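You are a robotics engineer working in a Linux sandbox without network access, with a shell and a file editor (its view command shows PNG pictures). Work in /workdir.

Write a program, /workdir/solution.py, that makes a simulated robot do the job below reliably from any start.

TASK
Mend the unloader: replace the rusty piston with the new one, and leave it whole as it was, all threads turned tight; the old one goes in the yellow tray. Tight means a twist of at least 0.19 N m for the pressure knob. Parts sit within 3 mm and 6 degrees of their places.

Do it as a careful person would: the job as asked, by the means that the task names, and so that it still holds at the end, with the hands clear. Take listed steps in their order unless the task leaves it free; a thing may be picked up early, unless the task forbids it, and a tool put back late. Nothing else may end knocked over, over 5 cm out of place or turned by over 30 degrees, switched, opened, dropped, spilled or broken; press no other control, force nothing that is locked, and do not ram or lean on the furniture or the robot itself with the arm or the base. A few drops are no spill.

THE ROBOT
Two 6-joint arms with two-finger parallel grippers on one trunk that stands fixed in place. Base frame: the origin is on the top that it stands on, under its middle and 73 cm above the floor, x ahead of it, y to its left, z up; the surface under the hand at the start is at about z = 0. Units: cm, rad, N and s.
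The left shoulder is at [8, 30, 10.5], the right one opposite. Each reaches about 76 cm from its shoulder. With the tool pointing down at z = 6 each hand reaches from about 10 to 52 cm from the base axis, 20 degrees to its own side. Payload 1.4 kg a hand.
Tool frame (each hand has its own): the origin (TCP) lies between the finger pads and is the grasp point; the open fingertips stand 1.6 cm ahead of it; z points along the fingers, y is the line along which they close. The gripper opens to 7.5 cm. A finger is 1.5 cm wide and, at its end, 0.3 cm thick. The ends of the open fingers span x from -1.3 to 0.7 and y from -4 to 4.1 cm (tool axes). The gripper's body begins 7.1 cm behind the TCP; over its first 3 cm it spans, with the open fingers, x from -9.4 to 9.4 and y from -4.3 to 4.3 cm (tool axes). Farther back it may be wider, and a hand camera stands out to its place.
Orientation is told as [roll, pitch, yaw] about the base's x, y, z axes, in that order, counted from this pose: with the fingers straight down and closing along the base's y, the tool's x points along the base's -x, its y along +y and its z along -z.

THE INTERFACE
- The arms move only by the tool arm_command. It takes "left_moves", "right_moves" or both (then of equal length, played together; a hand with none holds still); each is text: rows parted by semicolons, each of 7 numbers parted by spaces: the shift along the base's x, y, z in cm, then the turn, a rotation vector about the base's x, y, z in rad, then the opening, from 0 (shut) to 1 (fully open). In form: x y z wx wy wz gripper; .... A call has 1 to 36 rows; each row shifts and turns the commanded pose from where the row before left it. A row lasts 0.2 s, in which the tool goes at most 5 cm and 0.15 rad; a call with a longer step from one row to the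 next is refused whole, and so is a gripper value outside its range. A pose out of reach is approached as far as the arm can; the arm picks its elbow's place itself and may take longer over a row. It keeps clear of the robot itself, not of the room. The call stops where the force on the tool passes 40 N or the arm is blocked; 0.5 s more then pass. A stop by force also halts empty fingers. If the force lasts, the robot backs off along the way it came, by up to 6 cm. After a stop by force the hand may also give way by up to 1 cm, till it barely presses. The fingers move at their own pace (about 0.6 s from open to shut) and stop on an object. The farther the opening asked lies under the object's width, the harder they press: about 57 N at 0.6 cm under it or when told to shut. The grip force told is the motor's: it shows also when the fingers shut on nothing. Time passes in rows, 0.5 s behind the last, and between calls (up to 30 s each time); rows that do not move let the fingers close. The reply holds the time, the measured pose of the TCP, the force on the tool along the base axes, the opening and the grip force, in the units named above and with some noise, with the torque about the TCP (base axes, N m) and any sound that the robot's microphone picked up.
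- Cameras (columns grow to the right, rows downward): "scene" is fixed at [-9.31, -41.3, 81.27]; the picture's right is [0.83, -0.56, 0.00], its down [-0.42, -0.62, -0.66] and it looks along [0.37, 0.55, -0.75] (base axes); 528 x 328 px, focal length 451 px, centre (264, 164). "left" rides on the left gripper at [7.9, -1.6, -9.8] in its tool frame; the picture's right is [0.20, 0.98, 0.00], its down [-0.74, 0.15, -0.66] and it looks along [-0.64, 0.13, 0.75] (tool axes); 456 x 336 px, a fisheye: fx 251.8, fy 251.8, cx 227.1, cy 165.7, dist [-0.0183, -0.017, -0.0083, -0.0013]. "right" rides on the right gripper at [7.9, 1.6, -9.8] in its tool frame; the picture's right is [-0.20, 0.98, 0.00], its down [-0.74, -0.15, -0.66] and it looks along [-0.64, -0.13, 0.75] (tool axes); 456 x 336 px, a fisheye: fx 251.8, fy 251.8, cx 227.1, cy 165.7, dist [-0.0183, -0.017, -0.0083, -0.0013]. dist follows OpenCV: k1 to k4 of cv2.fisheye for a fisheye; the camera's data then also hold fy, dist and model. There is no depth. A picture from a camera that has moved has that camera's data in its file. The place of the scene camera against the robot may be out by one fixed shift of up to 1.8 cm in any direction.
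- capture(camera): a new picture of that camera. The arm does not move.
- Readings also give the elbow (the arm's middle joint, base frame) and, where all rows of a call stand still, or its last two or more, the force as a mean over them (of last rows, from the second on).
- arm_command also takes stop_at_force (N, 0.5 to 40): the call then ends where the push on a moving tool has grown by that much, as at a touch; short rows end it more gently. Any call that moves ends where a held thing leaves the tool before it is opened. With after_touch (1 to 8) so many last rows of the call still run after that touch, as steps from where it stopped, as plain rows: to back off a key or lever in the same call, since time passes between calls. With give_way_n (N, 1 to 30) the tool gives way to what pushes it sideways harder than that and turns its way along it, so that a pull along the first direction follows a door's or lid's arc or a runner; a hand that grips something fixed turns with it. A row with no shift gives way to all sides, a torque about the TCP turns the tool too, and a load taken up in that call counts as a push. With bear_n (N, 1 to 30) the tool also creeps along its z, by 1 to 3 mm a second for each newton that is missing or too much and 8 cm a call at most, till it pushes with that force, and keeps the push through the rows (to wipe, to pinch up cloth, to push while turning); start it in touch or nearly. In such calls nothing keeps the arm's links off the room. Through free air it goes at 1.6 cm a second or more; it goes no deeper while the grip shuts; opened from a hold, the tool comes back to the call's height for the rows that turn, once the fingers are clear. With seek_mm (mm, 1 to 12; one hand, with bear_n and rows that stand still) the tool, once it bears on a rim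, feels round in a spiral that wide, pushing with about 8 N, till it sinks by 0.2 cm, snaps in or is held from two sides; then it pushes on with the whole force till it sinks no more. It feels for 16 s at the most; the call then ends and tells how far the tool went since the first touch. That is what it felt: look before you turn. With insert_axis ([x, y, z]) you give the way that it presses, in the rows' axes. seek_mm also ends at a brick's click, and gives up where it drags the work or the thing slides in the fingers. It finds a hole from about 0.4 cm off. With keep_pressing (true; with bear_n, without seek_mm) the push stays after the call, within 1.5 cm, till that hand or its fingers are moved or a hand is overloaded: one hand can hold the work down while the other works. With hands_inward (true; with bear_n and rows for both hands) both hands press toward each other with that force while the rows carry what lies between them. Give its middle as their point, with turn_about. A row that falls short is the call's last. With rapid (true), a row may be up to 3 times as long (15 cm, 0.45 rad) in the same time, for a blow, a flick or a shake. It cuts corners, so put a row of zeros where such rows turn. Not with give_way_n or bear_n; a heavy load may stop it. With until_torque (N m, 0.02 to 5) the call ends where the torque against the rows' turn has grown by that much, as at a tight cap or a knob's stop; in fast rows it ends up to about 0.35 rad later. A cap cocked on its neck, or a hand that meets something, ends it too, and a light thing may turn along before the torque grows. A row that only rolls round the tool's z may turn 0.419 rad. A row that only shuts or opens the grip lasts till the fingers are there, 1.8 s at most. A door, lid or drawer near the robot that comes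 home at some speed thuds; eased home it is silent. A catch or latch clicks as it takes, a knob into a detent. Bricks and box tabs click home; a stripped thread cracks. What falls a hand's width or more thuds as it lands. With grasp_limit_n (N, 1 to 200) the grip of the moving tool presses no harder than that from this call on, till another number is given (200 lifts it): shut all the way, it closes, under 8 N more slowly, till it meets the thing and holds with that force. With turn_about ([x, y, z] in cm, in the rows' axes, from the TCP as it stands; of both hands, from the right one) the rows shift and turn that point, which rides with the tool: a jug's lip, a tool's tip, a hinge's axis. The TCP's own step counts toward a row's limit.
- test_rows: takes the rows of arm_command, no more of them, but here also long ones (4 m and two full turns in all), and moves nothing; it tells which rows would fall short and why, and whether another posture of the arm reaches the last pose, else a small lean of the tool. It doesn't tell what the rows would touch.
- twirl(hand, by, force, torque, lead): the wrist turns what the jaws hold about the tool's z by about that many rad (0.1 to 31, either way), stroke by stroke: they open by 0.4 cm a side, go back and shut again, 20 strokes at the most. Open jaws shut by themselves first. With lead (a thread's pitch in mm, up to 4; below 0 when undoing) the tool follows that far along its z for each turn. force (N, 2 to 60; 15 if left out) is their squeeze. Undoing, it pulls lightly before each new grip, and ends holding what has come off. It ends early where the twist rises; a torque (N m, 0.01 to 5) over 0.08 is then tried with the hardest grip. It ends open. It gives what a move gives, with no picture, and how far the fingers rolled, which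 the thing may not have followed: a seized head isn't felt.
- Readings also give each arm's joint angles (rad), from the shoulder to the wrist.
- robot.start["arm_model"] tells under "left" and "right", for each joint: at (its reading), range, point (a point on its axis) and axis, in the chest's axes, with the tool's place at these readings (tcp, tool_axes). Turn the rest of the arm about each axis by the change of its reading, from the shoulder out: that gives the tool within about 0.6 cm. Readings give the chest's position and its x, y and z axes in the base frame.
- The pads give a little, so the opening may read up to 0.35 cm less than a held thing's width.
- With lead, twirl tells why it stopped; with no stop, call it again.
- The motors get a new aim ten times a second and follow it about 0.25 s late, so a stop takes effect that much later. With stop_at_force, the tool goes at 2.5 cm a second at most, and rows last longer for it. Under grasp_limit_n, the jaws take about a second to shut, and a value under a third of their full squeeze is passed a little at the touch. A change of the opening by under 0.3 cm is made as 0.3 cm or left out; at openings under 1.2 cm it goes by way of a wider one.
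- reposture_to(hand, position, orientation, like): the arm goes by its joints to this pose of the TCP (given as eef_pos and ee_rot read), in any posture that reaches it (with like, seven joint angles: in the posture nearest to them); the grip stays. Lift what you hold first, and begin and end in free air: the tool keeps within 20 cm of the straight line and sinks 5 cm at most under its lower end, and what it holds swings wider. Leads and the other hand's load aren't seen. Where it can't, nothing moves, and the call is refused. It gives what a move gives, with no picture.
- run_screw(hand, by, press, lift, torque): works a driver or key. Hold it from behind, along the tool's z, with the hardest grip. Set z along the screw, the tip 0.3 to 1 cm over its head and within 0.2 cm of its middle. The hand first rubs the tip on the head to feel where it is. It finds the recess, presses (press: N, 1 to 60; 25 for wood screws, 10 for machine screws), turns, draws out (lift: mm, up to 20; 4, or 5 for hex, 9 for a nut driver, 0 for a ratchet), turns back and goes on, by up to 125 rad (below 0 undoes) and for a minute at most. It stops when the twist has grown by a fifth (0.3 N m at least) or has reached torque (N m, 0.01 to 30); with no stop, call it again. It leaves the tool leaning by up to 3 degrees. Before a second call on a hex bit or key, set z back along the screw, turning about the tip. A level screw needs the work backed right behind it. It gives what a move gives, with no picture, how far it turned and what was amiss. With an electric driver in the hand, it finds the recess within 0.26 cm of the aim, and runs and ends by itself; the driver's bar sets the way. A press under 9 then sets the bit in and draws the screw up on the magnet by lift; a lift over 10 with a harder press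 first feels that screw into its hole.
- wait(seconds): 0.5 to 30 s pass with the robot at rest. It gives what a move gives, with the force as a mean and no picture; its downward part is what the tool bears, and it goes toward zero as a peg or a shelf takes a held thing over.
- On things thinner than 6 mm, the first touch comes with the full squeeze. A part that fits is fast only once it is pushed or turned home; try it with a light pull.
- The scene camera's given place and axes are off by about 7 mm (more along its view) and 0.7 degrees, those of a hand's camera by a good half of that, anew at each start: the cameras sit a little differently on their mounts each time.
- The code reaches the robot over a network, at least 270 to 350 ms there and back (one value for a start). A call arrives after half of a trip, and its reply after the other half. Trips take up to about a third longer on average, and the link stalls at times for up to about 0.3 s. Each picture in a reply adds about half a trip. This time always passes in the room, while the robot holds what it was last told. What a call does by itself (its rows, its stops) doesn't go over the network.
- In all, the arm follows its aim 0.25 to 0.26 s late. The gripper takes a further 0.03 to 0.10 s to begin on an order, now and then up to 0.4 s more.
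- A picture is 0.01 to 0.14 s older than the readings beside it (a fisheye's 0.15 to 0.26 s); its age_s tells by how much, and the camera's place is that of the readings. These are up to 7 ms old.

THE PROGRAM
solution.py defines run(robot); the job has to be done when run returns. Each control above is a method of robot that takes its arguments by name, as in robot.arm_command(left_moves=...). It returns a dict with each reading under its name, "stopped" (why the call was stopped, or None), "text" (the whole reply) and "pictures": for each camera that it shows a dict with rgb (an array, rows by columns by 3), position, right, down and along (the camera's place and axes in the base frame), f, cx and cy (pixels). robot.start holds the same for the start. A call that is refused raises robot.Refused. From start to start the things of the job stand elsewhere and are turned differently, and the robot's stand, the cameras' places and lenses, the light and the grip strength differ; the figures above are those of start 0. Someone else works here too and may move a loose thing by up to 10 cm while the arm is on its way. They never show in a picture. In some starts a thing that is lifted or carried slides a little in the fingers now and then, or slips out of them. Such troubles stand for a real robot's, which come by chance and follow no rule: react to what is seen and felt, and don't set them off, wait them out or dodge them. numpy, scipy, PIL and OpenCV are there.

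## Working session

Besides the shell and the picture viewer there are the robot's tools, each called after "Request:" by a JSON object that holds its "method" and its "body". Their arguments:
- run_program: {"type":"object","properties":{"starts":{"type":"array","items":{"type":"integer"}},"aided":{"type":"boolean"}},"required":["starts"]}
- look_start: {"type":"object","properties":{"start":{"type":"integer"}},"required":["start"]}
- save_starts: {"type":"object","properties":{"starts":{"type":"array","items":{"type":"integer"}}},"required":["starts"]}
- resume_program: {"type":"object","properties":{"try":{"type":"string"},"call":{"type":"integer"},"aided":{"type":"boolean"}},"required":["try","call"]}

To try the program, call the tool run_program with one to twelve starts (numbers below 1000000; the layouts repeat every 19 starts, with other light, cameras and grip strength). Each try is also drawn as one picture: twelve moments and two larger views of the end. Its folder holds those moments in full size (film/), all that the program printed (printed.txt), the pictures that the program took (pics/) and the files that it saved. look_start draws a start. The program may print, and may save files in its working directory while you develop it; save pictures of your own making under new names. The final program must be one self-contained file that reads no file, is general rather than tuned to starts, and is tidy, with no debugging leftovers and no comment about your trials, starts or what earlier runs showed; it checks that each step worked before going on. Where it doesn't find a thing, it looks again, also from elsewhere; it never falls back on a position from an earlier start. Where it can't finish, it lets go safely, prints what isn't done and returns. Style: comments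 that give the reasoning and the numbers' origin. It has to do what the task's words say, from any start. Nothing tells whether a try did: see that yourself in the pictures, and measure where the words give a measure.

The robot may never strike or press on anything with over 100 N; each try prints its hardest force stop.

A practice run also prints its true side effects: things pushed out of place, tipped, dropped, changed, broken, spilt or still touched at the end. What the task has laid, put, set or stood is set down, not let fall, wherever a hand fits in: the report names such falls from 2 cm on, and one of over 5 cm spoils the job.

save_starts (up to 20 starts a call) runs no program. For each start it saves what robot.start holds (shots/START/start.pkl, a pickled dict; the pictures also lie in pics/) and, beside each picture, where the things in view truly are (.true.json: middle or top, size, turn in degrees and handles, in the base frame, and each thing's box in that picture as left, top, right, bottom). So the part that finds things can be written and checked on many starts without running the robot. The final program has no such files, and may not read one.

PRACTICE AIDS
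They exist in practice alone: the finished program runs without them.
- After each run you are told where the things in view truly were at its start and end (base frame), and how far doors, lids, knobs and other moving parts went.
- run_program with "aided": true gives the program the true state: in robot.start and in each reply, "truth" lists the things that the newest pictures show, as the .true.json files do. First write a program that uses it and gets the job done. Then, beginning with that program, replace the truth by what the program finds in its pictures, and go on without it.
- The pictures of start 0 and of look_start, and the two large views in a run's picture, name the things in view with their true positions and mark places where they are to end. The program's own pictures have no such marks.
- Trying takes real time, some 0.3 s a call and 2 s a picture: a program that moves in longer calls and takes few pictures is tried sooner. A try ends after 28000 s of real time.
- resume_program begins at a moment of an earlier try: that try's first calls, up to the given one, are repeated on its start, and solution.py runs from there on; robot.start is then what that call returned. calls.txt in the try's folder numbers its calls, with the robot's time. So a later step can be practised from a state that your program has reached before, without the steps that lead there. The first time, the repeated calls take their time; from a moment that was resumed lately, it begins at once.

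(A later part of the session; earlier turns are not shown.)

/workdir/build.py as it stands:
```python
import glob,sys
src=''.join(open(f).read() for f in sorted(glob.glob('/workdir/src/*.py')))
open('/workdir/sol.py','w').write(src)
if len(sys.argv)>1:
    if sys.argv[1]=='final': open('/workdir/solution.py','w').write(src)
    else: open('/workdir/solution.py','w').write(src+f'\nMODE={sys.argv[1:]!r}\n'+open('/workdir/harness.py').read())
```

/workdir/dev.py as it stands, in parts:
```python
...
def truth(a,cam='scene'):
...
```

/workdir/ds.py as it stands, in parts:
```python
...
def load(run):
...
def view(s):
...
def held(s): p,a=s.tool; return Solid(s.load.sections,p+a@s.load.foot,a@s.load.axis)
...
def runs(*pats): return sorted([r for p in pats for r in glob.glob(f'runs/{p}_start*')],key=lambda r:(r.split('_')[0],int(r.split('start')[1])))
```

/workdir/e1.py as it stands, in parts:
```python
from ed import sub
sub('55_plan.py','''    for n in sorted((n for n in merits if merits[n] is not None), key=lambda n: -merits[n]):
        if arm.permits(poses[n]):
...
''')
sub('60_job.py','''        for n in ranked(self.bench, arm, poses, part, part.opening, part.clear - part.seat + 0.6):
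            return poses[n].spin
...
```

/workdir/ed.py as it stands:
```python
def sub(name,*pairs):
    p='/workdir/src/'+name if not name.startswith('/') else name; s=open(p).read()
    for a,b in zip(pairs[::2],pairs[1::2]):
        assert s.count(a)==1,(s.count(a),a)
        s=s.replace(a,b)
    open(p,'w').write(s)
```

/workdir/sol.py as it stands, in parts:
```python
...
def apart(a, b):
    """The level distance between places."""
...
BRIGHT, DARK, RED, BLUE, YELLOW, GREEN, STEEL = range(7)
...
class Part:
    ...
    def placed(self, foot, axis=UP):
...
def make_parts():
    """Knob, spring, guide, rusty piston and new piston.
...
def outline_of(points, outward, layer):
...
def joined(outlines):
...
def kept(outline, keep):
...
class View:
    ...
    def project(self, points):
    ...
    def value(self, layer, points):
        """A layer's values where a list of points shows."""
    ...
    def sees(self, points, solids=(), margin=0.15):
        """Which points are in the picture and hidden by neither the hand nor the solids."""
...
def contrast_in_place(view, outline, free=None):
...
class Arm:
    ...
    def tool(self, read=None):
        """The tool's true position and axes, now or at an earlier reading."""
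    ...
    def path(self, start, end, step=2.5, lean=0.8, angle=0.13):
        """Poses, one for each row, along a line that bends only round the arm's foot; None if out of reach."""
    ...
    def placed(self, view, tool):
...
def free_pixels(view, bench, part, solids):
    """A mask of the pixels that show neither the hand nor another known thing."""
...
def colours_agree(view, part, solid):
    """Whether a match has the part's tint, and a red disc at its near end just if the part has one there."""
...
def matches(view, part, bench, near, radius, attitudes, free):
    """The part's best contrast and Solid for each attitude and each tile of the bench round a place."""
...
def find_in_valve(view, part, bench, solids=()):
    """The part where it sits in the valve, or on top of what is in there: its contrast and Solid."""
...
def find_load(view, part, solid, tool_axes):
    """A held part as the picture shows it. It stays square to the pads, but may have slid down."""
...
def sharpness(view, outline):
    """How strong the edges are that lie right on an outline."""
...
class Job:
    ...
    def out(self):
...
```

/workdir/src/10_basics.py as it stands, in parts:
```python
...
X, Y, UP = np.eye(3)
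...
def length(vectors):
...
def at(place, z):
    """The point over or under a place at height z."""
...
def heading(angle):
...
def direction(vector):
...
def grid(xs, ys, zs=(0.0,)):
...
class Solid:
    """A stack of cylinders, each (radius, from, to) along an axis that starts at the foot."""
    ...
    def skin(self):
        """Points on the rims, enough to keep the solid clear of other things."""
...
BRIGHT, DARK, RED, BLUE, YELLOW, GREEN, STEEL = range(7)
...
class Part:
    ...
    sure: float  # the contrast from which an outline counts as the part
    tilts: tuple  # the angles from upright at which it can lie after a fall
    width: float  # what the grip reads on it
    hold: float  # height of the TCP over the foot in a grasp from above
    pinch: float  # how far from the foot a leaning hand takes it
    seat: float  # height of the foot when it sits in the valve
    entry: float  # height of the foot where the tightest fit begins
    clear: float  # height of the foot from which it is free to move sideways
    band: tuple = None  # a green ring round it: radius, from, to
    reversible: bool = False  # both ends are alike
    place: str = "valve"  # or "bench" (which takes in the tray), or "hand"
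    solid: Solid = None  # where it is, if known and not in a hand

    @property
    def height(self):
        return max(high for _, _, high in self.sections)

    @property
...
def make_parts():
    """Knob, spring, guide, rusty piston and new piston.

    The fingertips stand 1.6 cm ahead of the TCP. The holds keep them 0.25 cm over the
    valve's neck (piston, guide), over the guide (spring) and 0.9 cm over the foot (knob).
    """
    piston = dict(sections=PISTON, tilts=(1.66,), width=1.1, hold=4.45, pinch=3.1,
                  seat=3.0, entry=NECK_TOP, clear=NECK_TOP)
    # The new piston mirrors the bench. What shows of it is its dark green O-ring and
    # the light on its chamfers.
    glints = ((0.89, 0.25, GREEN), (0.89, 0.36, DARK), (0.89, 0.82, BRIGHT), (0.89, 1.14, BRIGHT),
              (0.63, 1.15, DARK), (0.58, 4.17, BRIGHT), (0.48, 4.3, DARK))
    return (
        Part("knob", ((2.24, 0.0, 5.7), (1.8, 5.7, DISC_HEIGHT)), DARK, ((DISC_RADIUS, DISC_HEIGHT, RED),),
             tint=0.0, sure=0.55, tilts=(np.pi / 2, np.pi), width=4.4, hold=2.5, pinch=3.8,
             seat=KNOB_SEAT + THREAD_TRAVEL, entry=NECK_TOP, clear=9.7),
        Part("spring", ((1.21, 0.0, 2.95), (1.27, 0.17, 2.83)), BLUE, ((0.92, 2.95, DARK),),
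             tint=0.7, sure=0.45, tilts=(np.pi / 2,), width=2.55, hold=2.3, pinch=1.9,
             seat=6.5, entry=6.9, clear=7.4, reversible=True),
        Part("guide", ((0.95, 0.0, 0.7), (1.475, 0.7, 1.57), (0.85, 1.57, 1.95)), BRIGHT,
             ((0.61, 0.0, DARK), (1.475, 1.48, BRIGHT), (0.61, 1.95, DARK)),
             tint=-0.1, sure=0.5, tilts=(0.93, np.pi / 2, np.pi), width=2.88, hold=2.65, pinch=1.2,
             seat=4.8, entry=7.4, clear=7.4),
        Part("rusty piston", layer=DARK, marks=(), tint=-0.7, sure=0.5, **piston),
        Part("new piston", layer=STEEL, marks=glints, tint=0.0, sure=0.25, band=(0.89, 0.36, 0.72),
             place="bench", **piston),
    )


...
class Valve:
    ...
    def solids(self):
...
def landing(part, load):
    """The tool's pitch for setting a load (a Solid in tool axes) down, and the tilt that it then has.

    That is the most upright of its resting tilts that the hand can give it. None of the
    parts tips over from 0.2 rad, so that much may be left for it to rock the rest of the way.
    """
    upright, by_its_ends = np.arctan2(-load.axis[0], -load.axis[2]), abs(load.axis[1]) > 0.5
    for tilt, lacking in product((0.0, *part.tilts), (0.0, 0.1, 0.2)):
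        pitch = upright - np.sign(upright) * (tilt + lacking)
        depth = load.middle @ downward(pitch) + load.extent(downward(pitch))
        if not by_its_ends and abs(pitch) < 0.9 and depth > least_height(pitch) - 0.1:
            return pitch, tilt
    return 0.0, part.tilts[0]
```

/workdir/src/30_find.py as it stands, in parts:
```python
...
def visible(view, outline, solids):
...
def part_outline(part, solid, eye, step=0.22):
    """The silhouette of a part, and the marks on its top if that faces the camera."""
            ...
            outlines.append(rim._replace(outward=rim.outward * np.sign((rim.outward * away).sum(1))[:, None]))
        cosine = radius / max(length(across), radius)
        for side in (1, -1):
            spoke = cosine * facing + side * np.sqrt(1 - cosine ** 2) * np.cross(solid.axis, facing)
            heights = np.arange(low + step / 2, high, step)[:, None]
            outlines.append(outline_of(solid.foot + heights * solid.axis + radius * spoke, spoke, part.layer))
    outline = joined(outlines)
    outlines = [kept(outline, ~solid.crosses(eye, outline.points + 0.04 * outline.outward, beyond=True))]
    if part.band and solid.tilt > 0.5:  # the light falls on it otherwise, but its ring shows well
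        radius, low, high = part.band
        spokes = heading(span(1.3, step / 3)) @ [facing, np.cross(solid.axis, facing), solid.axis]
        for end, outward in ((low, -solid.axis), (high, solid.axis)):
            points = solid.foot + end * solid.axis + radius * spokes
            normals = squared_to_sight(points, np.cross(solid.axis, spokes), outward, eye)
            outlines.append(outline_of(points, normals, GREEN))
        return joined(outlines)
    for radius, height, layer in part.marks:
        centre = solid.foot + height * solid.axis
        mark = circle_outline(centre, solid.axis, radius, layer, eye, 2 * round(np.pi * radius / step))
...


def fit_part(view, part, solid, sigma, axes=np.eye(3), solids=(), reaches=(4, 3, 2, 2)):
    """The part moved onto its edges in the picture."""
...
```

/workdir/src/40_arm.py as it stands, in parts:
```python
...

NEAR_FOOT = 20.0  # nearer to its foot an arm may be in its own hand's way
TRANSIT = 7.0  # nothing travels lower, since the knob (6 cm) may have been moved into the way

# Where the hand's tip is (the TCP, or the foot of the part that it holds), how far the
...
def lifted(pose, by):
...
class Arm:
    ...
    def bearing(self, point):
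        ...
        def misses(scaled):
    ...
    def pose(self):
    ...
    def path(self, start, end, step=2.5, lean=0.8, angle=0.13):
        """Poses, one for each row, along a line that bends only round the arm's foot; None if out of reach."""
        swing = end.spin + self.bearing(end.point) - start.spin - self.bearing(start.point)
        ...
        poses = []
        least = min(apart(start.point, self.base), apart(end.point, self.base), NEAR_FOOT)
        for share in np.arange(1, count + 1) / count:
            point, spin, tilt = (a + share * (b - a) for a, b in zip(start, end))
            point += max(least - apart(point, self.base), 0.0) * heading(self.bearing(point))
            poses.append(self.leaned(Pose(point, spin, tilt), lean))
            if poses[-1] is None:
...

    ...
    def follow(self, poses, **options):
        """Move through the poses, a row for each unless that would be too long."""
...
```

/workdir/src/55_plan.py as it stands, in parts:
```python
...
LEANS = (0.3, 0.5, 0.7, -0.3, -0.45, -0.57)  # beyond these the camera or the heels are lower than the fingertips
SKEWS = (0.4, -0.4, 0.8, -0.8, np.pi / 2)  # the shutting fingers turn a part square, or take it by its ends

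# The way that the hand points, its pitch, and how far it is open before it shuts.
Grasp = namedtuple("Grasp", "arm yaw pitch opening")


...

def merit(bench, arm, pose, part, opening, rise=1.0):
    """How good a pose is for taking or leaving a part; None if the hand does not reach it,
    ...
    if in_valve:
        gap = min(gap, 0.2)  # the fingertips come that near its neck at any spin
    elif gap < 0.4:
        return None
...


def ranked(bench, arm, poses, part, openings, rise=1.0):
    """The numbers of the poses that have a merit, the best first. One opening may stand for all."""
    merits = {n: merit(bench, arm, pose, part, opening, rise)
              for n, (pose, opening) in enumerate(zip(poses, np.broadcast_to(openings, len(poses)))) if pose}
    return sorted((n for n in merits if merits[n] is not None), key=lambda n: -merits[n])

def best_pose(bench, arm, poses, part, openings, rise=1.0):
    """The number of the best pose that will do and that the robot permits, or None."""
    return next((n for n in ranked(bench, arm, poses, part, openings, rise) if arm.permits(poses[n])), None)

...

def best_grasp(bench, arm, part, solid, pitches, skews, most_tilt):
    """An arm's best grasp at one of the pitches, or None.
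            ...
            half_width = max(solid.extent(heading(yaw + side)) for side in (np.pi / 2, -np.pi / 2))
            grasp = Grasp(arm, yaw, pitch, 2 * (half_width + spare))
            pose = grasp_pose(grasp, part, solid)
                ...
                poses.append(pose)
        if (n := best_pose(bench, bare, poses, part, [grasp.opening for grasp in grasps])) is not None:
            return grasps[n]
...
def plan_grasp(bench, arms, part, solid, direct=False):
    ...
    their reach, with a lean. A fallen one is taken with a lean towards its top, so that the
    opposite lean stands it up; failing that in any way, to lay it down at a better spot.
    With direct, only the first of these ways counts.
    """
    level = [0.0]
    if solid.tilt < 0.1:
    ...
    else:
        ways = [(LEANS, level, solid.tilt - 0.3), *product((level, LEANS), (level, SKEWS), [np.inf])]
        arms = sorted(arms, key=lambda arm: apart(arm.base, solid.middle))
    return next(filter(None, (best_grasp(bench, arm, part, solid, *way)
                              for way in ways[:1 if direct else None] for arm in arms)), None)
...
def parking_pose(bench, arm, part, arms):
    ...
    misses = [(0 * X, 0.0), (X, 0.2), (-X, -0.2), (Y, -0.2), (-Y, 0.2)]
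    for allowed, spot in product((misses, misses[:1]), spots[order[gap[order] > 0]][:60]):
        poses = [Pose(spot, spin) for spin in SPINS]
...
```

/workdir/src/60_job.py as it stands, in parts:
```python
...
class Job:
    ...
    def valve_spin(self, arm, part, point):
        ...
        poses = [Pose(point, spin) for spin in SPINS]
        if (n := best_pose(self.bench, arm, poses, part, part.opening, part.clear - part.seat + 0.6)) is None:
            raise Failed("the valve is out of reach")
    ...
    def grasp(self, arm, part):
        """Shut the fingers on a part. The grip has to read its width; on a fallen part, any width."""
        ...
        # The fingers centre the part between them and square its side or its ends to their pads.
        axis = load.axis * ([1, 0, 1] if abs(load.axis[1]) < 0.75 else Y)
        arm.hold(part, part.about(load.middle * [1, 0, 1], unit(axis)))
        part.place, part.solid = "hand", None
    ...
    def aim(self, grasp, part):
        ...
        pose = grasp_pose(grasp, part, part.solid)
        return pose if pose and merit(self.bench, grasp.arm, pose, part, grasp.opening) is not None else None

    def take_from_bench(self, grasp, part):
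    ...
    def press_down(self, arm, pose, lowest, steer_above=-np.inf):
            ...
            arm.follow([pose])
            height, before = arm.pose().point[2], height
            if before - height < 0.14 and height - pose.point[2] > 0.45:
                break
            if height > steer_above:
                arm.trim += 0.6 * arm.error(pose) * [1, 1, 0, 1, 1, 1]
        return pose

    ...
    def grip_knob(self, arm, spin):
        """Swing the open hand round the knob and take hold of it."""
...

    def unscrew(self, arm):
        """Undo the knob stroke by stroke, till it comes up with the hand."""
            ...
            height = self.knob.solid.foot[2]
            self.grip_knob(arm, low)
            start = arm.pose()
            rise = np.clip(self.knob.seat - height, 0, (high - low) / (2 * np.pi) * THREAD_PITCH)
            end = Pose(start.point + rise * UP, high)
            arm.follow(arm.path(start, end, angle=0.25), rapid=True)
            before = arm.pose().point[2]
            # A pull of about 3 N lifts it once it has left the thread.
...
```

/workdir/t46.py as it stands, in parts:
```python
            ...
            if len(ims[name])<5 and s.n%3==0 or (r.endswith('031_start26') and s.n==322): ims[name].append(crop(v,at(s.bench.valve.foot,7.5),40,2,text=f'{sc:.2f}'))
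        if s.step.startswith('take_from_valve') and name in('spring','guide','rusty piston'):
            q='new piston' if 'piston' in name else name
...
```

```bash
cd /workdir && cat t28.py; echo ------; cat t24.py; echo -----; cat marg.py; ls runs | awk -F_ '{print $1}' | uniq -c | tail -22; grep -l "find_in_valve" t*.py
```

```text
from ds import *
import sys
HH={'new piston':2.2,'rusty piston':2.2,'spring':1.6,'guide':1.05,'knob':3.}
rng=np.random.default_rng(0)
ALL=[s for r in runs('029','030','031') for s in load(r) if s.load is not None and s.side]
for name in ('knob','spring','guide','new piston'):
    D=[s for s in ALL if s.parts[name].place=='hand' and name in s.truth and s.truth[name][1]<3][::2]
    for mode in ('same','slid','far'):
        E=[];bad=[]
        for s in D:
            v=view(s); p=s.parts[name]; A=s.tool[1]; h=held(s); c=s.truth[name][0]
            if abs((c-h.foot-HH[name]*h.axis)@A).max()>.45: continue
            d=rng.normal(size=3)*[.1,0,.12]
            if mode=='slid': d=d+[0,0,-rng.uniform(.4,1.2)*min(1,p.height/2.5)]
            if mode=='far': d=d+[0,0,-rng.uniform(.3,.5)*p.height]
            f=find_load(v,p,p.placed(h.foot+A@d,h.axis),A)
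            E.append((f.foot-h.foot)@A)
            if abs(E[-1]).max()>.4: bad.append((s.run[5:],s.n,d[2].round(1),E[-1]))
        E=np.array(E); print(name,mode,len(E),'sd',E.std(0),'max',abs(E).max(0),len(bad),bad[:3])
s=[s for s in load('runs/031_start26') if s.n==322][0]
h=held(s); print(find_load(view(s),s.parts['knob'],h,s.tool[1]).foot-h.foot)
------
from ds import *
import sys,time,pickle
HH={'new piston':2.2,'rusty piston':2.2,'spring':1.6,'guide':1.05,'knob':3.}
name=sys.argv[1]; R=[]; t0=time.time()
for r in runs(*sys.argv[2].split(',')):
    D=[s for s in load(r) if s.side and s.parts[name].place in('bench','tray')]
    D=[s for s in D if s.step!='survey'][::int(sys.argv[3])]
    for s in D:
        v=view(s); p=s.parts[name]; ex=[held(s)] if s.load else []
        free=free_pixels(v,s.bench,p,ex); M=matches(v,p,s.bench,v.eye,40,[(0,0)],free)
        c=s.truth[name][0] if name in s.truth else p.solid.foot
        true=[m for m in M if apart(m[1].foot,c)<1.2]; false=[m for m in M if apart(m[1].foot,c)>2.5]
        o=part_outline(p,p.placed(at(c,0)),v.eye); vis=cv2.remap(free,np.float32(v.project(o.points))[None],None,0).mean()
        R.append((r,s.n,length(c-v.eye),vis,true[0][0] if true else 0,false[0][0] if false else 0,false[0][1].foot if false else None))
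pickle.dump(R,open(f'v/r_{name[:3]}.pkl','wb'))
A=np.array([x[2:6] for x in R]); print(name,len(R),'s/view',round((time.time()-t0)/len(R),2))
for lo,hi in((0,19),(19,24),(24,30),(30,40)):
    k=(A[:,0]>lo)&(A[:,0]<hi)&(A[:,1]>.8)
    if k.any(): print('  dist',lo,hi,k.sum(),'true pct0/10/50',np.percentile(A[k,2],[0,10,50]))
print('  false pct50/90/100',np.percentile(A[:,3],[50,90,100]))
-----
"""margins over logged runs"""
import sys,re,collections,numpy as np
M=collections.defaultdict(list)
for d in sys.argv[1:]:
    step=''
    for l in open(d+'/out.txt'):
        w=l.split(); t=d[5:].replace('_start',':')
        if l.startswith('> '): step=w[1]
        if l.startswith('  CAL'): M['cal'].append((int(w[2]),t+w[1][0]))
        if l.startswith('  INVALVE'): M['invalve '+w[1]].append((float(l.split('#')[1].split()[1]),t+'#'+l.split('#')[1].split()[0]))
        if l.startswith('  FOUND') and ' r2.0 ' in l and 'None' not in l and l.rstrip().endswith(' 0)'): M['found '+w[1]].append((float(l.split('#')[1].split()[2]),t+'#'+l.split('#')[1].split()[0]))
        if 'knob holds' in l: M['twist'].append((float(w[3]),t)); M['turns'].append((float(w[7]),t))
for k in sorted(M):
    v=sorted(M[k]); print(k,len(v),'median',v[len(v)//2][0],'max',v[-1][0],'low',*[f'{a}({b})' for a,b in v[:4]])
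      2 023
      4 024
      1 027
      1 028
      4 029
      8 030
      8 031
      8 032
      1 033
      1 034
      8 035
     12 036
     12 037
     12 038
      8 039
      1 040
     12 041
     12 042
     12 043
     12 044
      8 045
      1 046
t29.py
t46.py
```

```bash
cd /workdir && ls runs/041_start* -d | head -3; ls runs/041_start*/log.pkl | wc -l; ls runs/042_start*/log.pkl | wc -l;  ls runs/036_start*/log.pkl | wc -l; cat t46.py; cat > t80.py <<'E'
# guide model variants on held / in-valve views
from ds import *
from dataclasses import replace
import pickle,os
if not os.path.exists('gv2.pkl'):
    A=[s for r in runs('036','041','042') for s in load(r) if s.side and 'guide' in s.truth and s.step!='survey' and (s.parts['guide'].place=='hand' or (s.step.startswith(('insert','take_from_valve')) and ('guide' in s.step or 'spring' in s.step or 'new piston' in s.step)))]
    pickle.dump(A,open('gv2.pkl','wb'))
A=pickle.load(open('gv2.pkl','rb')); print(len(A))
g=make_parts()[2]
new=replace(g,sections=((.88,0,.77),(1.475,.77,1.61),(.82,1.61,2.01)),marks=((.61,0.,DARK),(.61,2.01,DARK)))
lit=replace(new,marks=new.marks+((1.475,1.52,BRIGHT),))
rng=np.random.default_rng(0)
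H=[(s,view(s)) for s in A if s.parts['guide'].place=='hand' and s.truth['guide'][1]<3][::3]
V=[(s,view(s)) for s in A if s.parts['guide'].place!='hand' and s.step.startswith('insert') and apart(s.tool[0],s.bench.valve.foot)<2.5]
print(len(H),len(V))
for nm,p in (('old',g),('new',new),('lit',lit)):
    for mode in ('same','slid'):
        E=[]; rng=np.random.default_rng(0)
        for s,v in H:
            Ax=s.tool[1]; h=held(s); d=rng.normal(size=3)*[.1,0,.12]
            if mode=='slid': d=d+[0,0,-rng.uniform(.3,.9)]
            f=find_load(v,p,p.placed(h.foot+Ax@d,h.axis),Ax); E.append((f.foot-h.foot)@Ax)
        E=np.array(E); print(nm,mode,'mean',E.mean(0).round(3),'sd',E.std(0).round(3),'max',abs(E).max(0))
    R=[[],[]]
    for s,v in V:
        inv=apart(s.truth['guide'][0],s.bench.valve.foot)<1
        s.bench.parts[2].solid=None
        sc,so=find_in_valve(v,p,s.bench,[held(s)] if s.load else [])
        R[int(inv)].append((sc,so.foot[2] if so else 0))
    for r in R: r=np.array(r); print('   invalve',len(r),np.percentile(r[:,0],[0,5,50,95,100]),np.percentile(r[:,1],[0,5,50,95,100]))
E
python t80.py
```

```text
runs/041_start103
runs/041_start137
runs/041_start139
12
12
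12
from ds import *
import collections,sys
below={'knob':'spring','spring':'guide','guide':'new piston'}
R=collections.defaultdict(list); ims=collections.defaultdict(list)
for r in runs('029','030','031'):
    try: D=load(r)
    except Exception as e: continue
    for s in D:
        if s.load is None or s.side is None: continue
        h=held(s)
        if apart(h.foot,s.bench.valve.foot)>.8: continue
        name=[n for n,p in s.parts.items() if p.place=='hand'][0]
        v=view(s)
        if s.step.startswith('insert') and name in below:
            sc,so=find_in_valve(v,s.parts[below[name]],s.bench,[h])
            R['pos',name].append((round(float(sc),2),so and round(so.foot[2],1),r[5:],s.n))
            if len(ims[name])<5 and s.n%3==0 or (r.endswith('031_start26') and s.n==322): ims[name].append(crop(v,at(s.bench.valve.foot,7.5),40,2,text=f'{sc:.2f}'))
        if s.step.startswith('take_from_valve') and name in('spring','guide','rusty piston'):
            q='new piston' if 'piston' in name else name
            sc,so=find_in_valve(v,s.parts[q],s.bench,[h])
            R['neg',q].append((round(float(sc),2),so and round(so.foot[2],1),r[5:],s.n))
for k,v in R.items():
    v.sort(key=lambda x:x[0]); print(k,len(v),v[:6] if k[0]=='pos' else v[-6:],'median',v[len(v)//2][0], collections.Counter(float(x[1] or 0) for x in v))
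show([i for k in ims for i in (ims[k]+[ims[k][0]*0]*6)[:6]],6)
789
70 401
old same mean [ 0.   -0.   -0.01] sd [0.06 0.01 0.06] max [0.2  0.03 0.16]
old slid mean [ 0.04  0.   -0.09] sd [0.08 0.01 0.15] max [0.26 0.04 0.69]
   invalve 126 [0.1  0.15 0.24 0.51 0.81] [4.  4.  4.2 7.6 7.6]
   invalve 275 [0.   0.48 0.81 0.97 1.  ] [0.  4.2 4.8 5.6 6. ]
new same mean [ 0.02 -0.    0.02] sd [0.06 0.01 0.06] max [0.21 0.03 0.14]
new slid mean [ 0.03  0.   -0.03] sd [0.08 0.01 0.17] max [0.27 0.04 0.72]
   invalve 126 [0.11 0.15 0.27 0.49 0.82] [4.  4.  4.8 7.6 7.6]
   invalve 275 [0.   0.52 0.86 0.97 1.  ] [0.  4.6 4.8 6.2 7. ]
lit same mean [ 0.02 -0.    0.02] sd [0.06 0.01 0.06] max [0.22 0.03 0.13]
lit slid mean [ 0.04  0.   -0.02] sd [0.08 0.01 0.14] max [0.28 0.04 0.43]
   invalve 126 [0.1  0.15 0.25 0.52 0.78] [4.  4.  4.2 7.6 7.6]
   invalve 275 [0.   0.48 0.81 0.97 1.  ] [0.   4.   4.8  5.06 6.  ]
```

```bash
cd /workdir && cat > t81.py <<'E'
from ds import *
from dataclasses import replace
import pickle
A=pickle.load(open('gv2.pkl','rb'))
g=make_parts()[2]
new=replace(g,sections=((.88,0,.77),(1.475,.77,1.61),(.82,1.61,2.01)),marks=((.61,0.,DARK),(.61,2.01,DARK)))
lit=replace(new,marks=new.marks+((1.475,1.52,BRIGHT),))
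V=[(s,view(s)) for s in A if s.parts['guide'].place!='hand' and apart(s.tool[0],s.bench.valve.foot)<2.5]
import collections
for nm,p in (('old',g),('new',new),('lit',lit)):
    R=collections.defaultdict(list)
    for s,v in V:
        inv=apart(s.truth['guide'][0],s.bench.valve.foot)<1
        s.bench.parts[2].solid=None
        sc,so=find_in_valve(v,p,s.bench,[held(s)] if s.load else [])
        w=s.step.split(); R[w[0],w[1] if w[0]!='insert' else w[2],bool(inv),s.load is not None].append((sc,so.foot[2] if so else 0))
    print(nm)
    for k in sorted(R): r=np.array(R[k]); print('   ',k,len(r),np.percentile(r[:,0],[0,5,50,95,100]),np.percentile(r[:,1],[0,5,50,95,100]))
E
python t81.py
```

```text
bash: 12005 Killed                     python t81.py
```

```bash
cd /workdir && free -g | head -2; sed -i 's/^V=\[(s,view(s)) for s in A/V=[s for s in A/; s/for s,v in V:/for s in V:\n        v=view(s)/' t81.py && python t81.py
```

```text
               total        used        free      shared  buff/cache   available
Mem:               3           0           3           0           0           3
old
    ('insert', 'guide', True, False) 34 [0.39 0.41 0.91 1.   1.  ] [4.2 4.6 4.8 4.8 4.8]
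    ('insert', 'knob', True, False) 3 [0. 0. 0. 0. 0.] [0. 0. 0. 0. 0.]
    ('insert', 'knob', True, True) 102 [0.27 0.47 0.66 0.88 0.91] [4.2 4.2 4.6 6.  6. ]
    ('insert', 'new', False, False) 31 [0.11 0.15 0.19 0.25 0.28] [4.2 4.5 7.4 7.6 7.6]
    ('insert', 'new', False, True) 95 [0.1  0.15 0.28 0.52 0.81] [4.  4.  4.2 7.4 7.6]
    ('insert', 'spring', True, False) 34 [0.5  0.56 0.78 0.91 0.93] [4.2  4.53 4.8  5.07 5.4 ]
    ('insert', 'spring', True, True) 102 [0.48 0.64 0.9  0.97 0.99] [4.2 4.6 4.8 5.  5.2]
    ('take_from_valve', 'guide', True, False) 72 [0.5  0.56 0.92 1.   1.  ] [4.2 4.6 4.8 4.8 5. ]
    ('take_from_valve', 'spring', True, False) 72 [0.43 0.51 0.75 0.9  0.97] [4.2 4.2 4.8 5.  5.4]
    ('take_from_valve', 'spring', True, True) 36 [0.61 0.65 0.89 0.95 0.96] [4.2  4.75 4.8  5.   5.2 ]
new
    ('insert', 'guide', True, False) 34 [0.32 0.47 0.9  1.   1.  ] [4.6  4.6  4.8  5.07 5.8 ]
    ('insert', 'knob', True, False) 3 [0. 0. 0. 0. 0.] [0. 0. 0. 0. 0.]
    ('insert', 'knob', True, True) 102 [0.3  0.52 0.81 0.94 0.98] [4.4 4.8 5.4 6.4 7. ]
    ('insert', 'new', False, False) 31 [0.11 0.14 0.18 0.3  0.34] [4.2 4.8 7.4 7.6 7.6]
    ('insert', 'new', False, True) 95 [0.13 0.16 0.3  0.52 0.82] [4.   4.   4.8  7.26 7.6 ]
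    ('insert', 'spring', True, False) 34 [0.58 0.67 0.85 0.94 0.95] [4.8  4.8  4.8  5.27 5.4 ]
    ('insert', 'spring', True, True) 102 [0.49 0.71 0.89 0.96 1.  ] [4.6 4.6 4.8 5.2 6.4]
    ('take_from_valve', 'guide', True, False) 72 [0.49 0.52 0.9  1.   1.  ] [4.6 4.6 4.8 5.  5. ]
    ('take_from_valve', 'spring', True, False) 72 [0.35 0.59 0.84 0.94 0.95] [4.8 4.8 4.8 5.4 5.6]
    ('take_from_valve', 'spring', True, True) 36 [0.67 0.71 0.9  0.94 0.97] [4.6  4.6  4.8  5.25 5.6 ]
lit
    ('insert', 'guide', True, False) 34 [0.41 0.43 0.91 1.   1.  ] [4.  4.  4.8 4.8 4.8]
    ('insert', 'knob', True, False) 3 [0. 0. 0. 0. 0.] [0. 0. 0. 0. 0.]
    ('insert', 'knob', True, True) 102 [0.26 0.48 0.68 0.88 0.91] [4.   4.   4.4  5.99 6.  ]
    ('insert', 'new', False, False) 31 [0.12 0.15 0.18 0.27 0.28] [4.  4.1 7.4 7.6 7.6]
    ('insert', 'new', False, True) 95 [0.1  0.15 0.3  0.53 0.78] [4.   4.   4.2  7.46 7.6 ]
    ('insert', 'spring', True, False) 34 [0.51 0.58 0.79 0.9  0.91] [4.  4.  4.8 5.  5.4]
    ('insert', 'spring', True, True) 102 [0.5  0.66 0.9  0.97 1.  ] [4.  4.6 4.8 5.  5.2]
    ('take_from_valve', 'guide', True, False) 72 [0.5  0.56 0.91 1.   1.  ] [4.  4.6 4.8 4.8 4.8]
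    ('take_from_valve', 'spring', True, False) 72 [0.49 0.54 0.74 0.91 0.94] [4.  4.  4.8 5.  5.4]
    ('take_from_valve', 'spring', True, True) 36 [0.61 0.65 0.89 0.95 0.98] [4.2 4.6 4.8 5.  5. ]
```

```bash
cd /workdir && cp -r src src_043 && python - <<'E'
from ed import sub
sub('10_basics.py','''    band: tuple = None  # a green ring round it: radius, from, to
''','''    glints: tuple = ()  # more marks, which the light makes only while it stands upright
    band: tuple = None  # a green ring round it: radius, from, to
''','''        Part("guide", ((0.95, 0.0, 0.7), (1.475, 0.7, 1.57), (0.85, 1.57, 1.95)), BRIGHT,
             ((0.61, 0.0, DARK), (1.475, 1.48, BRIGHT), (0.61, 1.95, DARK)),
''','''        Part("guide", ((0.88, 0.0, 0.77), (1.475, 0.77, 1.61), (0.82, 1.61, 2.01)), BRIGHT,
             ((0.61, 0.0, DARK), (0.61, 2.01, DARK)), glints=((1.475, 1.52, BRIGHT),),
''','''marks=glints, tint=0.0, sure=0.25, band=(0.89, 0.36, 0.72),''','''marks=(), glints=glints, tint=0.0, sure=0.25, band=(0.89, 0.36, 0.72),''')
sub('30_find.py','''    if part.band and solid.tilt > 0.5:  # the light falls on it otherwise, but its ring shows well
''','''    upright = solid.tilt < 0.5
    if part.band and not upright:
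''','''            outlines.append(outline_of(points, normals, GREEN))
        return joined(outlines)
    for radius, height, layer in part.marks:
''','''            outlines.append(outline_of(points, normals, GREEN))
    for radius, height, layer in part.marks + upright * part.glints:
''')
E
sed -i 's/part.marks + upright \* part.glints:/part.marks + (part.glints if upright else ()):/' src/30_find.py
python build.py && cat > t82.py <<'E'
# dump all candidates with features
from ds import *
import sys,pickle,time,gc
from multiprocessing import Pool
HH={'new piston':2.2,'rusty piston':2.2,'spring':1.6,'guide':1.05,'knob':3.}
def cands(v,part,bench,near,radius,solids):
    free=free_pixels(v,bench,part,solids); out=[]
    for tilt in (0.0,*part.tilts):
        yaws=np.arange(28)*np.pi/14 if tilt%np.pi else [0.0]
        found=sorted(matches(v,part,bench,near,radius,[(tilt,y) for y in yaws],free),key=lambda m:-m[0])
        for solid in islice((s for _,s in found if colours_agree(v,part,s)),5):
            solid=fit_part(v,part,solid,[0.3,0.3,0.15,1e-3,1e-3,0.15 if tilt%np.pi else 1e-3],reaches=(3,2,2))
            o=part_outline(part,solid,v.eye); score=contrast_in_place(v,o,free)
            if part.band and tilt:
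                ring,steel=(contrast_in_place(v,kept(o,o.layers==l),free) for l in (GREEN,STEEL)); score=(score+steel)/2*min(2*ring,1.)
            vo=visible(v,o,()); sh=sharpness(v,vo) if len(vo.points)>5 else 0
            inside=(solid.skin()+solid.middle)/2
            col=[float(np.median(v.value(l,inside))) for l in (BRIGHT,RED,BLUE,YELLOW,GREEN)]
            vis=cv2.remap(free,np.float32(v.project(o.points))[None],None,0).mean()
            out.append(dict(score=float(score),sharp=float(sh),tilt=tilt,mid=solid.middle,axis=solid.axis,col=col,vis=float(vis),dist=length(solid.middle-v.eye)))
    return out
def true_job(r):
    try: D=load(r)
    except Exception as e: return []
    R=[]; cnt={}
    for s in D:
        if not s.side or s.step=='survey': continue
        v=None
        for name,p in s.parts.items():
            if name not in s.truth or p.place=='hand': continue
            c,t,_=s.truth[name]
            if apart(c,s.bench.valve.foot)<2 or c[2]>4 or length(c-s.raw['eye'])>28: continue
            key=(name,round(t/20),tuple(np.round(c[:2]/3))); cnt[key]=cnt.get(key,0)+1
            if (t<5 and (cnt[key]%12!=2)) or (t>=5 and (cnt[key]>9 or cnt[key]%2==0)): continue
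            v=v or view(s)
            if not v.sees(c[None]+grid([-1,1],[-1,1]),s.bench.solids(p)+([held(s)] if s.load else [])).all(): continue
            R.append(dict(run=r[5:],n=s.n,name=name,c=c,t=t,cands=cands(v,p,s.bench,at(c,0),2.0,[held(s)] if s.load else [])))
    return R
def false_job(r):
    try: D=load(r)
    except Exception as e: return []
    D=[s for s in D if s.side and s.step!='survey' and s.load is None]; rng=np.random.default_rng(len(D)); R=[]
    for name in HH:
        P=[s for s in D if s.step.startswith('recover')] if rng.random()<.6 else []
        P=P or D; s=P[rng.integers(len(P))]; p=s.parts[name]; v=view(s)
        # the part itself is hidden as a known thing
        hide=[Solid(((3.5,0.,max(6.5,s.truth[name][0][2]+3)),),at(s.truth[name][0],0),UP)] if name in s.truth else []
        R.append(dict(run=r[5:],n=s.n,name=name,cands=cands(v,p,s.bench,at(v.eye,0),28.,hide)))
    return R
if __name__=='__main__':
    RR=[r for r in runs('032','035','036','037','039','041','042','045') if not r.endswith(('start210','start212'))]
    with Pool(2,maxtasksperchild=1) as p:
        f={'true':true_job,'false':false_job}[sys.argv[1]]
        R=[x for r in p.imap_unordered(f,RR if sys.argv[1]=='true' else RR[::2]) for x in r]
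    pickle.dump(R,open(f'cand_{sys.argv[1]}.pkl','wb')); print(len(R))
E
export OMP_NUM_THREADS=1; time python t82.py true
```

```text
569
real	1m32.870s
user	2m52.874s
sys	0m7.570s
```

```bash
cd /workdir && export OMP_NUM_THREADS=1; (time python t82.py false) > o1.txt 2>&1 &
cd /workdir && cat > t83.py <<'E'
import pickle,numpy as np,collections
np.set_printoptions(suppress=True,precision=2,linewidth=200)
R=pickle.load(open('cand_true.pkl','rb'))
def right(r,c): return abs(np.degrees(c['tilt'])-r['t'])<20 or (r['name']=='spring' and abs(180-np.degrees(c['tilt'])-r['t'])<20)
def good(r,c): return right(r,c) and np.linalg.norm((c['mid']-r['c'])[:2])<.9
rules={'score':lambda c:c['score']*(1 if c['tilt']==0 else .9 if c['tilt']<3 else .8),'sharp':lambda c:c['sharp'],'prod':lambda c:c['score']*c['sharp'],'s2':lambda c:c['score']*c['sharp']**2}
G=collections.defaultdict(list)
for r in R: G[r['name'],int(round(r['t']/30)*30)].append(r)
for k in sorted(G):
    g=G[k]; out=[]
    for nm,f in rules.items():
        ok=[bool(r['cands']) and good(r,max(r['cands'],key=f)) for r in g]; out.append(f'{nm} {sum(ok)}')
    T=[max([c for c in r['cands'] if good(r,c)],key=rules['prod']) for r in g if any(good(r,c) for c in r['cands'])]
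    print(k,len(g),'avail',len(T),'|',*out)
    if T: print('      score',np.percentile([c['score'] for c in T],[0,10,50]),'sharp',np.percentile([c['sharp'] for c in T],[0,10,50]),'col lo',np.percentile([c['col'] for c in T],1,axis=0),'hi',np.percentile([c['col'] for c in T],99,axis=0))
E
python t83.py
```

```text
('guide', 0) 69 avail 69 | score 69 sharp 69 prod 69 s2 69
      score [0.5  0.88 0.94] sharp [0.54 0.72 0.79] col lo [ 0.29 -0.02 -0.19 -0.01 -0.05] hi [1.71 0.17 0.01 0.19 0.31]
('guide', 60) 7 avail 7 | score 7 sharp 7 prod 7 s2 7
      score [0.65 0.69 0.92] sharp [0.46 0.51 0.7 ] col lo [ 0.45 -0.03 -0.1  -0.12 -0.45] hi [1.89 0.09 0.12 0.1  0.09]
('guide', 90) 4 avail 4 | score 4 sharp 4 prod 4 s2 4
      score [0.54 0.58 0.69] sharp [0.53 0.54 0.6 ] col lo [ 0.84  0.11 -0.17  0.13  0.06] hi [ 1.38  0.16 -0.13  0.17  0.1 ]
('guide', 180) 12 avail 12 | score 0 sharp 12 prod 12 s2 12
      score [0.62 0.66 0.89] sharp [0.4  0.46 0.64] col lo [ 0.32  0.05 -0.17  0.05  0.02] hi [ 1.4   0.13 -0.05  0.17  0.19]
('knob', 0) 162 avail 159 | score 158 sharp 159 prod 156 s2 156
      score [0.52 0.85 0.99] sharp [0.45 0.62 0.85] col lo [ 0.13 -0.01 -0.02 -0.02 -0.21] hi [0.69 0.04 0.02 0.02 0.  ]
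('knob', 90) 10 avail 10 | score 10 sharp 10 prod 10 s2 10
      score [0.83 0.89 0.92] sharp [0.57 0.58 0.69] col lo [ 0.18 -0.   -0.01 -0.01 -0.04] hi [ 0.55  0.01  0.01  0.01 -0.  ]
('knob', 180) 7 avail 6 | score 5 sharp 6 prod 5 s2 5
      score [0.44 0.58 0.85] sharp [0.26 0.32 0.7 ] col lo [ 0.01 -0.02 -0.   -0.05 -0.14] hi [ 0.42  0.01  0.05  0.   -0.01]
('new piston', 0) 86 avail 86 | score 86 sharp 86 prod 86 s2 86
      score [0.3  0.36 0.49] sharp [0.2  0.26 0.34] col lo [ 0.36 -0.05 -0.02 -0.06 -0.1 ] hi [0.95 0.01 0.06 0.02 0.07]
('new piston', 90) 53 avail 53 | score 53 sharp 53 prod 53 s2 53
      score [0.52 0.56 0.64] sharp [0.37 0.43 0.53] col lo [ 0.44 -0.04 -0.09 -0.06 -0.16] hi [1.53 0.09 0.06 0.09 0.05]
('rusty piston', 0) 54 avail 54 | score 52 sharp 53 prod 51 s2 52
      score [0.77 0.88 1.  ] sharp [0.57 0.79 0.87] col lo [ 0.14  0.17 -0.33  0.15 -0.25] hi [ 0.36  0.36 -0.15  0.33 -0.09]
('rusty piston', 90) 3 avail 3 | score 2 sharp 2 prod 2 s2 2
      score [0.53 0.53 0.57] sharp [0.3  0.31 0.33] col lo [ 0.2   0.15 -0.27  0.13 -0.29] hi [ 0.44  0.33 -0.13  0.27 -0.09]
('spring', 0) 96 avail 96 | score 96 sharp 96 prod 96 s2 96
      score [0.6  0.85 0.93] sharp [0.36 0.57 0.68] col lo [ 0.21 -0.34  0.11 -0.47 -0.68] hi [ 0.56 -0.08  0.47 -0.11 -0.16]
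('spring', 90) 1 avail 1 | score 1 sharp 1 prod 1 s2 1
      score [0.76 0.76 0.76] sharp [0.39 0.39 0.39] col lo [ 0.43 -0.27  0.35 -0.35 -0.41] hi [ 0.43 -0.27  0.35 -0.35 -0.41]
('spring', 180) 5 avail 4 | score 4 sharp 4 prod 4 s2 4
      score [0.55 0.64 0.9 ] sharp [0.31 0.41 0.67] col lo [ 0.23 -0.31  0.16 -0.42 -0.57] hi [ 0.49 -0.12  0.42 -0.16 -0.21]
```

```bash
cd /workdir && sleep 500; cat o1.txt
```

```text
(no output)
```

```bash
cd /workdir && grep -vE "^   #" runs/045_start211/out.txt | grep -vE "FOUND .* 0.50 None|VALVEFIX|wiggle" | cut -c1-150 | tail -32; cat t73.py; cat o1.txt
```

```text
> park left guide #592 t1443.6
  SPOT guide (array([16.34,  7.04,  0.  ]), np.float64(-0.45)) pitch 0.00
  HELD guide #602 true-believed (tool axes) [ 0.15 -0.09  0.14] tilt 179 believed 179.4
  FOUND guide #610 r3.5 0.83 (array([16.46,  6.96,  1.03]), 0)
  PART guide #610 [-0.01  0.18 -0.01] tilt 180 believed 0 CHANGED at [16.46  6.96  1.03]
  GRASP guide left spin -0.45 pitch 0.0 op 5.6
> take_from_bench guide #611 t1461.2
  FOUND guide #613 r2.0 0.89 (array([16.52,  6.92,  1.02]), 0)
  PART guide #613 [-0.08  0.22  0.01] tilt 180 believed 0 same at [16.52  6.92  1.02]
  FOUND guide #615 r2.0 0.77 (array([16.48,  7.03,  1.13]), 0)
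  PART guide #615 [-0.04  0.11 -0.11] tilt 180 believed 0 same at [16.48  7.03  1.13]
  FOUND guide #618 r2.0 0.51 (array([16.45,  6.94,  1.26]), 180)
  PART guide #618 [-0.01  0.21 -0.08] tilt 180 believed 180 CHANGED at [16.45  6.94  1.26]
  GRASP guide left spin -0.45 pitch 0.0 op 5.6
> take_from_bench guide #619 t1473.2
  FOUND guide #621 r3.5 0.88 (array([16.47,  6.87,  1.2 ]), 180)
  PART guide #621 [-0.03  0.28 -0.02] tilt 180 believed 180 same at [16.47  6.87  1.2 ]
  FOUND guide #623 r3.5 0.81 (array([16.4 ,  6.9 ,  1.31]), 180)
  PART guide #623 [ 0.04  0.24 -0.14] tilt 180 believed 180 same at [16.4   6.9   1.31]
  FOUND guide #626 r3.5 0.67 (array([16.39,  6.95,  1.31]), 180)
  PART guide #626 [ 0.05  0.19 -0.14] tilt 180 believed 180 same at [16.39  6.95  1.31]
  HELD guide #631 true-believed (tool axes) [0.16 0.01 0.19] tilt 180 believed 179.8
> insert left guide new piston #631 t1495.8
> park left guide #631 t1495.8
  SPOT guide None pitch -0.11
Stopped: there is no free spot for the guide. Not done: guide to the valve, spring to the valve, knob to the valve.
> withdraw  #631 t1495.8
> park left guide #631 t1495.8
  SPOT guide None pitch -0.11
> rest left #640 t1536.5
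END
cpu 581 t 1543.2 calls 641
from st import *
import collections
def why(bench,arm,part,solid,yaw,pitch,spare):
    bare=copy(arm); bare.empty()
    hw=max(solid.extent(heading(yaw+side)) for side in (np.pi/2,-np.pi/2)); g=Grasp(arm,yaw,pitch,2*(hw+spare))
    pose=grasp_pose(g,part,solid)
    if pose is None: return 'low'
    if g.opening>7.5: return 'wide'
    sl=bare.slack(pose)
    if sl<=.03: return f'slack{np.argmin(np.minimum(bare.inverse(*bare.tool_at(pose))[0]-bare.limits[:,0],bare.limits[:,1]-bare.inverse(*bare.tool_at(pose))[0]))}'
    position,axes=bare.tool_at(pose); P=hand_points(g.opening); pts=position+P@axes.T
    c=[bench.clearance(p[None],without=part) for p in pts]; k=np.argmin(c)
    return f'gap{c[k]:.1f}@{P[k].round(0)}'.replace(' ','').replace('.,',',')
for run,n,name,true in (('045_start207',377,'guide',None),('045_start214',225,'new piston',None)):
    s,arms=state(run,n); part=s.parts[name]; v=view(s)
    sc,so=find_part(v,part,s.bench,at(part.solid.middle,0),3.5,likely=part.solid.axis); print(run,so.middle,so.axis,s.bench.leaflet,s.truth[name][0])
    arm=min(arms,key=lambda a:apart(a.base,so.middle)); print(arm.side,apart(arm.base,so.middle),np.degrees(arm.bearing(so.middle)))
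    for skew in np.arange(-8,8)*np.pi/8:
        yaw=direction(so.axis)+skew
        print(f'{skew:5.2f} spin {wrapped(yaw-arm.bearing(so.middle)):5.2f}',[why(s.bench,arm,part,so,yaw,p,.33) for p in (-.57,-.3,0,.3,.5,.7)])
```

```bash
cd /workdir && sleep 240; cat o1.txt; ps aux | grep t82 | head -5
```

```text
agent    12447  0.0  0.0   4320  2656 ?        S    13:37   0:00 grep t82
```

```bash
cd /workdir && python - <<'E'
from ed import sub
# path round the trunk
sub('40_arm.py','''NEAR_FOOT = 20.0  # nearer to its foot an arm may be in its own hand's way
''','''NEAR_FOOT = 20.0  # nearer to its foot an arm may be in its own hand's way
NEAR_TRUNK = 17.0  # the trunk's radius, the hand's 9.4 cm and a margin
''','''along a line that bends only round the arm's foot; None if out of reach."""''','''along a line that bends only round the robot; None if out of reach."""''',
'''        least = min(apart(start.point, self.base), apart(end.point, self.base), NEAR_FOOT)
''','',
'''            point += max(least - apart(point, self.base), 0.0) * heading(self.bearing(point))
''','''            for centre, near in ((self.base, NEAR_FOOT), (np.zeros(3), NEAR_TRUNK)):
                least = min(apart(start.point, centre), apart(end.point, centre), near)
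                point += max(least - apart(point, centre), 0.0) * heading(direction(point - centre))
''')
sub('10_basics.py','''    parts tips over from 0.2 rad, so''','''    parts tips over from 0.25 rad, so''','(0.0, 0.1, 0.2)):','(0.0, 0.12, 0.25)):')
sub('55_plan.py','''# The way that the hand points, its pitch, and how far it is open before it shuts.
Grasp = namedtuple("Grasp", "arm yaw pitch opening")
''','''MARGIN = 0.4  # the room that a hand leaves to other things: about the error of their places

# The way that the hand points, its pitch, how far it is open before it shuts, and the room that it needs.
Grasp = namedtuple("Grasp", "arm yaw pitch opening margin")
''','def merit(bench, arm, pose, part, opening, rise=1.0):','def merit(bench, arm, pose, part, opening, rise=1.0, margin=MARGIN):',
'    elif gap < 0.4:','    elif gap < margin:',
'def ranked(bench, arm, poses, part, openings, rise=1.0):','def ranked(bench, arm, poses, part, openings, **needs):',
'merit(bench, arm, pose, part, opening, rise)\n','merit(bench, arm, pose, part, opening, **needs)\n',
'def best_pose(bench, arm, poses, part, openings, rise=1.0):','def best_pose(bench, arm, poses, part, openings, **needs):',
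'ranked(bench, arm, poses, part, openings, rise) if','ranked(bench, arm, poses, part, openings, **needs) if',
'def best_grasp(bench, arm, part, solid, pitches, skews, most_tilt):','def best_grasp(bench, arm, part, solid, pitches, skews, most_tilt=np.inf, margin=MARGIN):',
'2 * (half_width + spare))','2 * (half_width + spare), margin)',
'[grasp.opening for grasp in grasps])) is not None:','[grasp.opening for grasp in grasps], margin=margin)) is not None:',
'''    opposite lean stands it up; failing that in any way, to lay it down at a better spot.
    With direct, only the first of these ways counts.
''','''    opposite lean stands it up; failing that in any way, to lay it down at a better spot.
    At the last the hand may brush what is next to it, since it then goes down by touch.
    With direct, only the first of these ways counts.
''',
'''*product((level, LEANS), (level, SKEWS), [np.inf])]
        arms = sorted(arms, key=lambda arm: apart(arm.base, solid.middle))
''','''*product((level, LEANS), (level, SKEWS))]
        arms = sorted(arms, key=lambda arm: apart(arm.base, solid.middle))
    ways.append((np.arange(-0.57, 0.75, 0.09), np.arange(0.0, np.pi, 0.2), np.inf, 0.0))
''',
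'product((misses, misses[:1]), spots','product((misses, misses[:1], []), spots',
)
sub('60_job.py','part.opening, part.clear - part.seat + 0.6)) is None:','part.opening, rise=part.clear - part.seat + 0.6)) is None:',
'''        return pose if pose and merit(self.bench, grasp.arm, pose, part, grasp.opening) is not None else None
''','''        # Each look puts the part a mm or so elsewhere, which alone must not undo the plan.
        if pose and merit(self.bench, grasp.arm, pose, part, grasp.opening, margin=grasp.margin - 0.15) is not None:
            return pose
        return None
''',
'''        axis = load.axis * ([1, 0, 1] if abs(load.axis[1]) < 0.75 else Y)
''','''        by_its_ends = abs(arm.opening - part.height) < abs(arm.opening - part.width) and abs(load.axis[1]) > 0.3
        axis = load.axis * (Y if by_its_ends else [1, 0, 1])
''',
'''            self.grip_knob(arm, low)
            start = arm.pose()
            rise =''','''            self.grip_knob(arm, low)
            start = arm.pose()
            # A knob that merely rests on the thread's start may bind when it is turned back.
            if height > self.knob.seat - 0.05 and self.comes_off(arm, start):
                return
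            rise =''',
'''            before = arm.pose().point[2]
            # A pull of about 3 N lifts it once it has left the thread.
            arm.follow(arm.path(end, lifted(end, 0.9), step=0.45))
            if arm.pose().point[2] > before + 0.4:
                return
''','''            if self.comes_off(arm, end):
                return
''',
'''    def unscrew(self, arm):''','''    def comes_off(self, arm, pose):
        """Pull at the knob with about 3 N, which lifts it once it has left the thread."""
        before = arm.pose().point[2]
        arm.follow(arm.path(pose, lifted(pose, 0.9), step=0.45))
        return arm.pose().point[2] > before + 0.4

    def unscrew(self, arm):''')
E
cat o1.txt; grep -n "Grasp(" t57.py harness.py; cat t57.py
```

```text
# offline chain of the recovery planning
from t40 import *
import sol
rng=np.random.default_rng(5); NP=[0]
def _p(s,p): NP[0]+=1; return True
Arm.permits=_p
def take(bench,arms,part):
    g=plan_grasp(bench,arms,part,part.solid)
    if g is None: return None
    a=g.arm; a.empty(); pose=grasp_pose(g,part,part.solid); a.read=a.tool_at(pose); a.opening=part.width
    load=part.solid.in_axes(*a.read); axis=load.axis*([1,0,1] if abs(load.axis[1])<.75 else Y)
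    a.hold(part,part.about(load.middle*[1,0,1],unit(axis))); part.solid=None; return g
def park(bench,a,part,arms):
    pose=parking_pose(bench,a,part,arms)
    if pose is None: return False
    pose=Pose(pose.point+np.r_[rng.normal(0,.4,2),0],pose.spin+rng.normal(0,.08))
    part.solid=landed(a,part,pose); a.empty(); return True
def chain_(bench,arms,part):
    tr=[]
    for a in arms: a.empty()
    for _ in range(9):
        g=take(bench,arms,part)
        if g is None:
            others=[o for o in bench.parts if o.place=='bench' and o is not part and apart(o.solid.middle,part.solid.middle)<7 and bench.to_tray(o.solid.middle)>-.8]
            if not others: return 'nograsp',tr
            o=min(others,key=lambda o:apart(o.solid.middle,part.solid.middle)); g=take(bench,arms,o); tr.append('room')
            if g is None or not park(bench,g.arm,o,arms): return 'noroom',tr
            continue
        a=g.arm; tr.append(f'{a.side[0]}{g.pitch}')
        if a is arms[0] and -a.load.axis[2]>np.cos(.15) and a.tip[2]>part.hold-.5: return 'ok',tr
        if not park(bench,a,part,arms): return 'nospot',tr
    return 'loop',tr
if __name__=='__main__':
    C=collections.defaultdict(collections.Counter); t=time.time()
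    for k,(bench,arms,part) in enumerate(cases(int(sys.argv[1]),int(sys.argv[2]))):
        key=part.name,round(np.degrees(part.solid.tilt)); so=part.solid; NP[0]=0; t1=time.time()
        if key[1]==0 or key==("guide",180): continue
        r,tr=chain_(bench,arms,part); C[key][r]+=1; C[key]['steps']+=len(tr)
        if r!='ok' or len(tr)>4: print(k,key,r,tr,'rel',(so.middle-bench.valve.foot)[:2],'axis',round(np.degrees(direction(so.axis))),'valve',bench.valve.foot[:2],'tray',bench.to_tray(so.middle).round(1),NP,round(time.time()-t1),flush=True)
    for k in sorted(C): print(k,dict(C[k]))
    print(time.time()-t)
```

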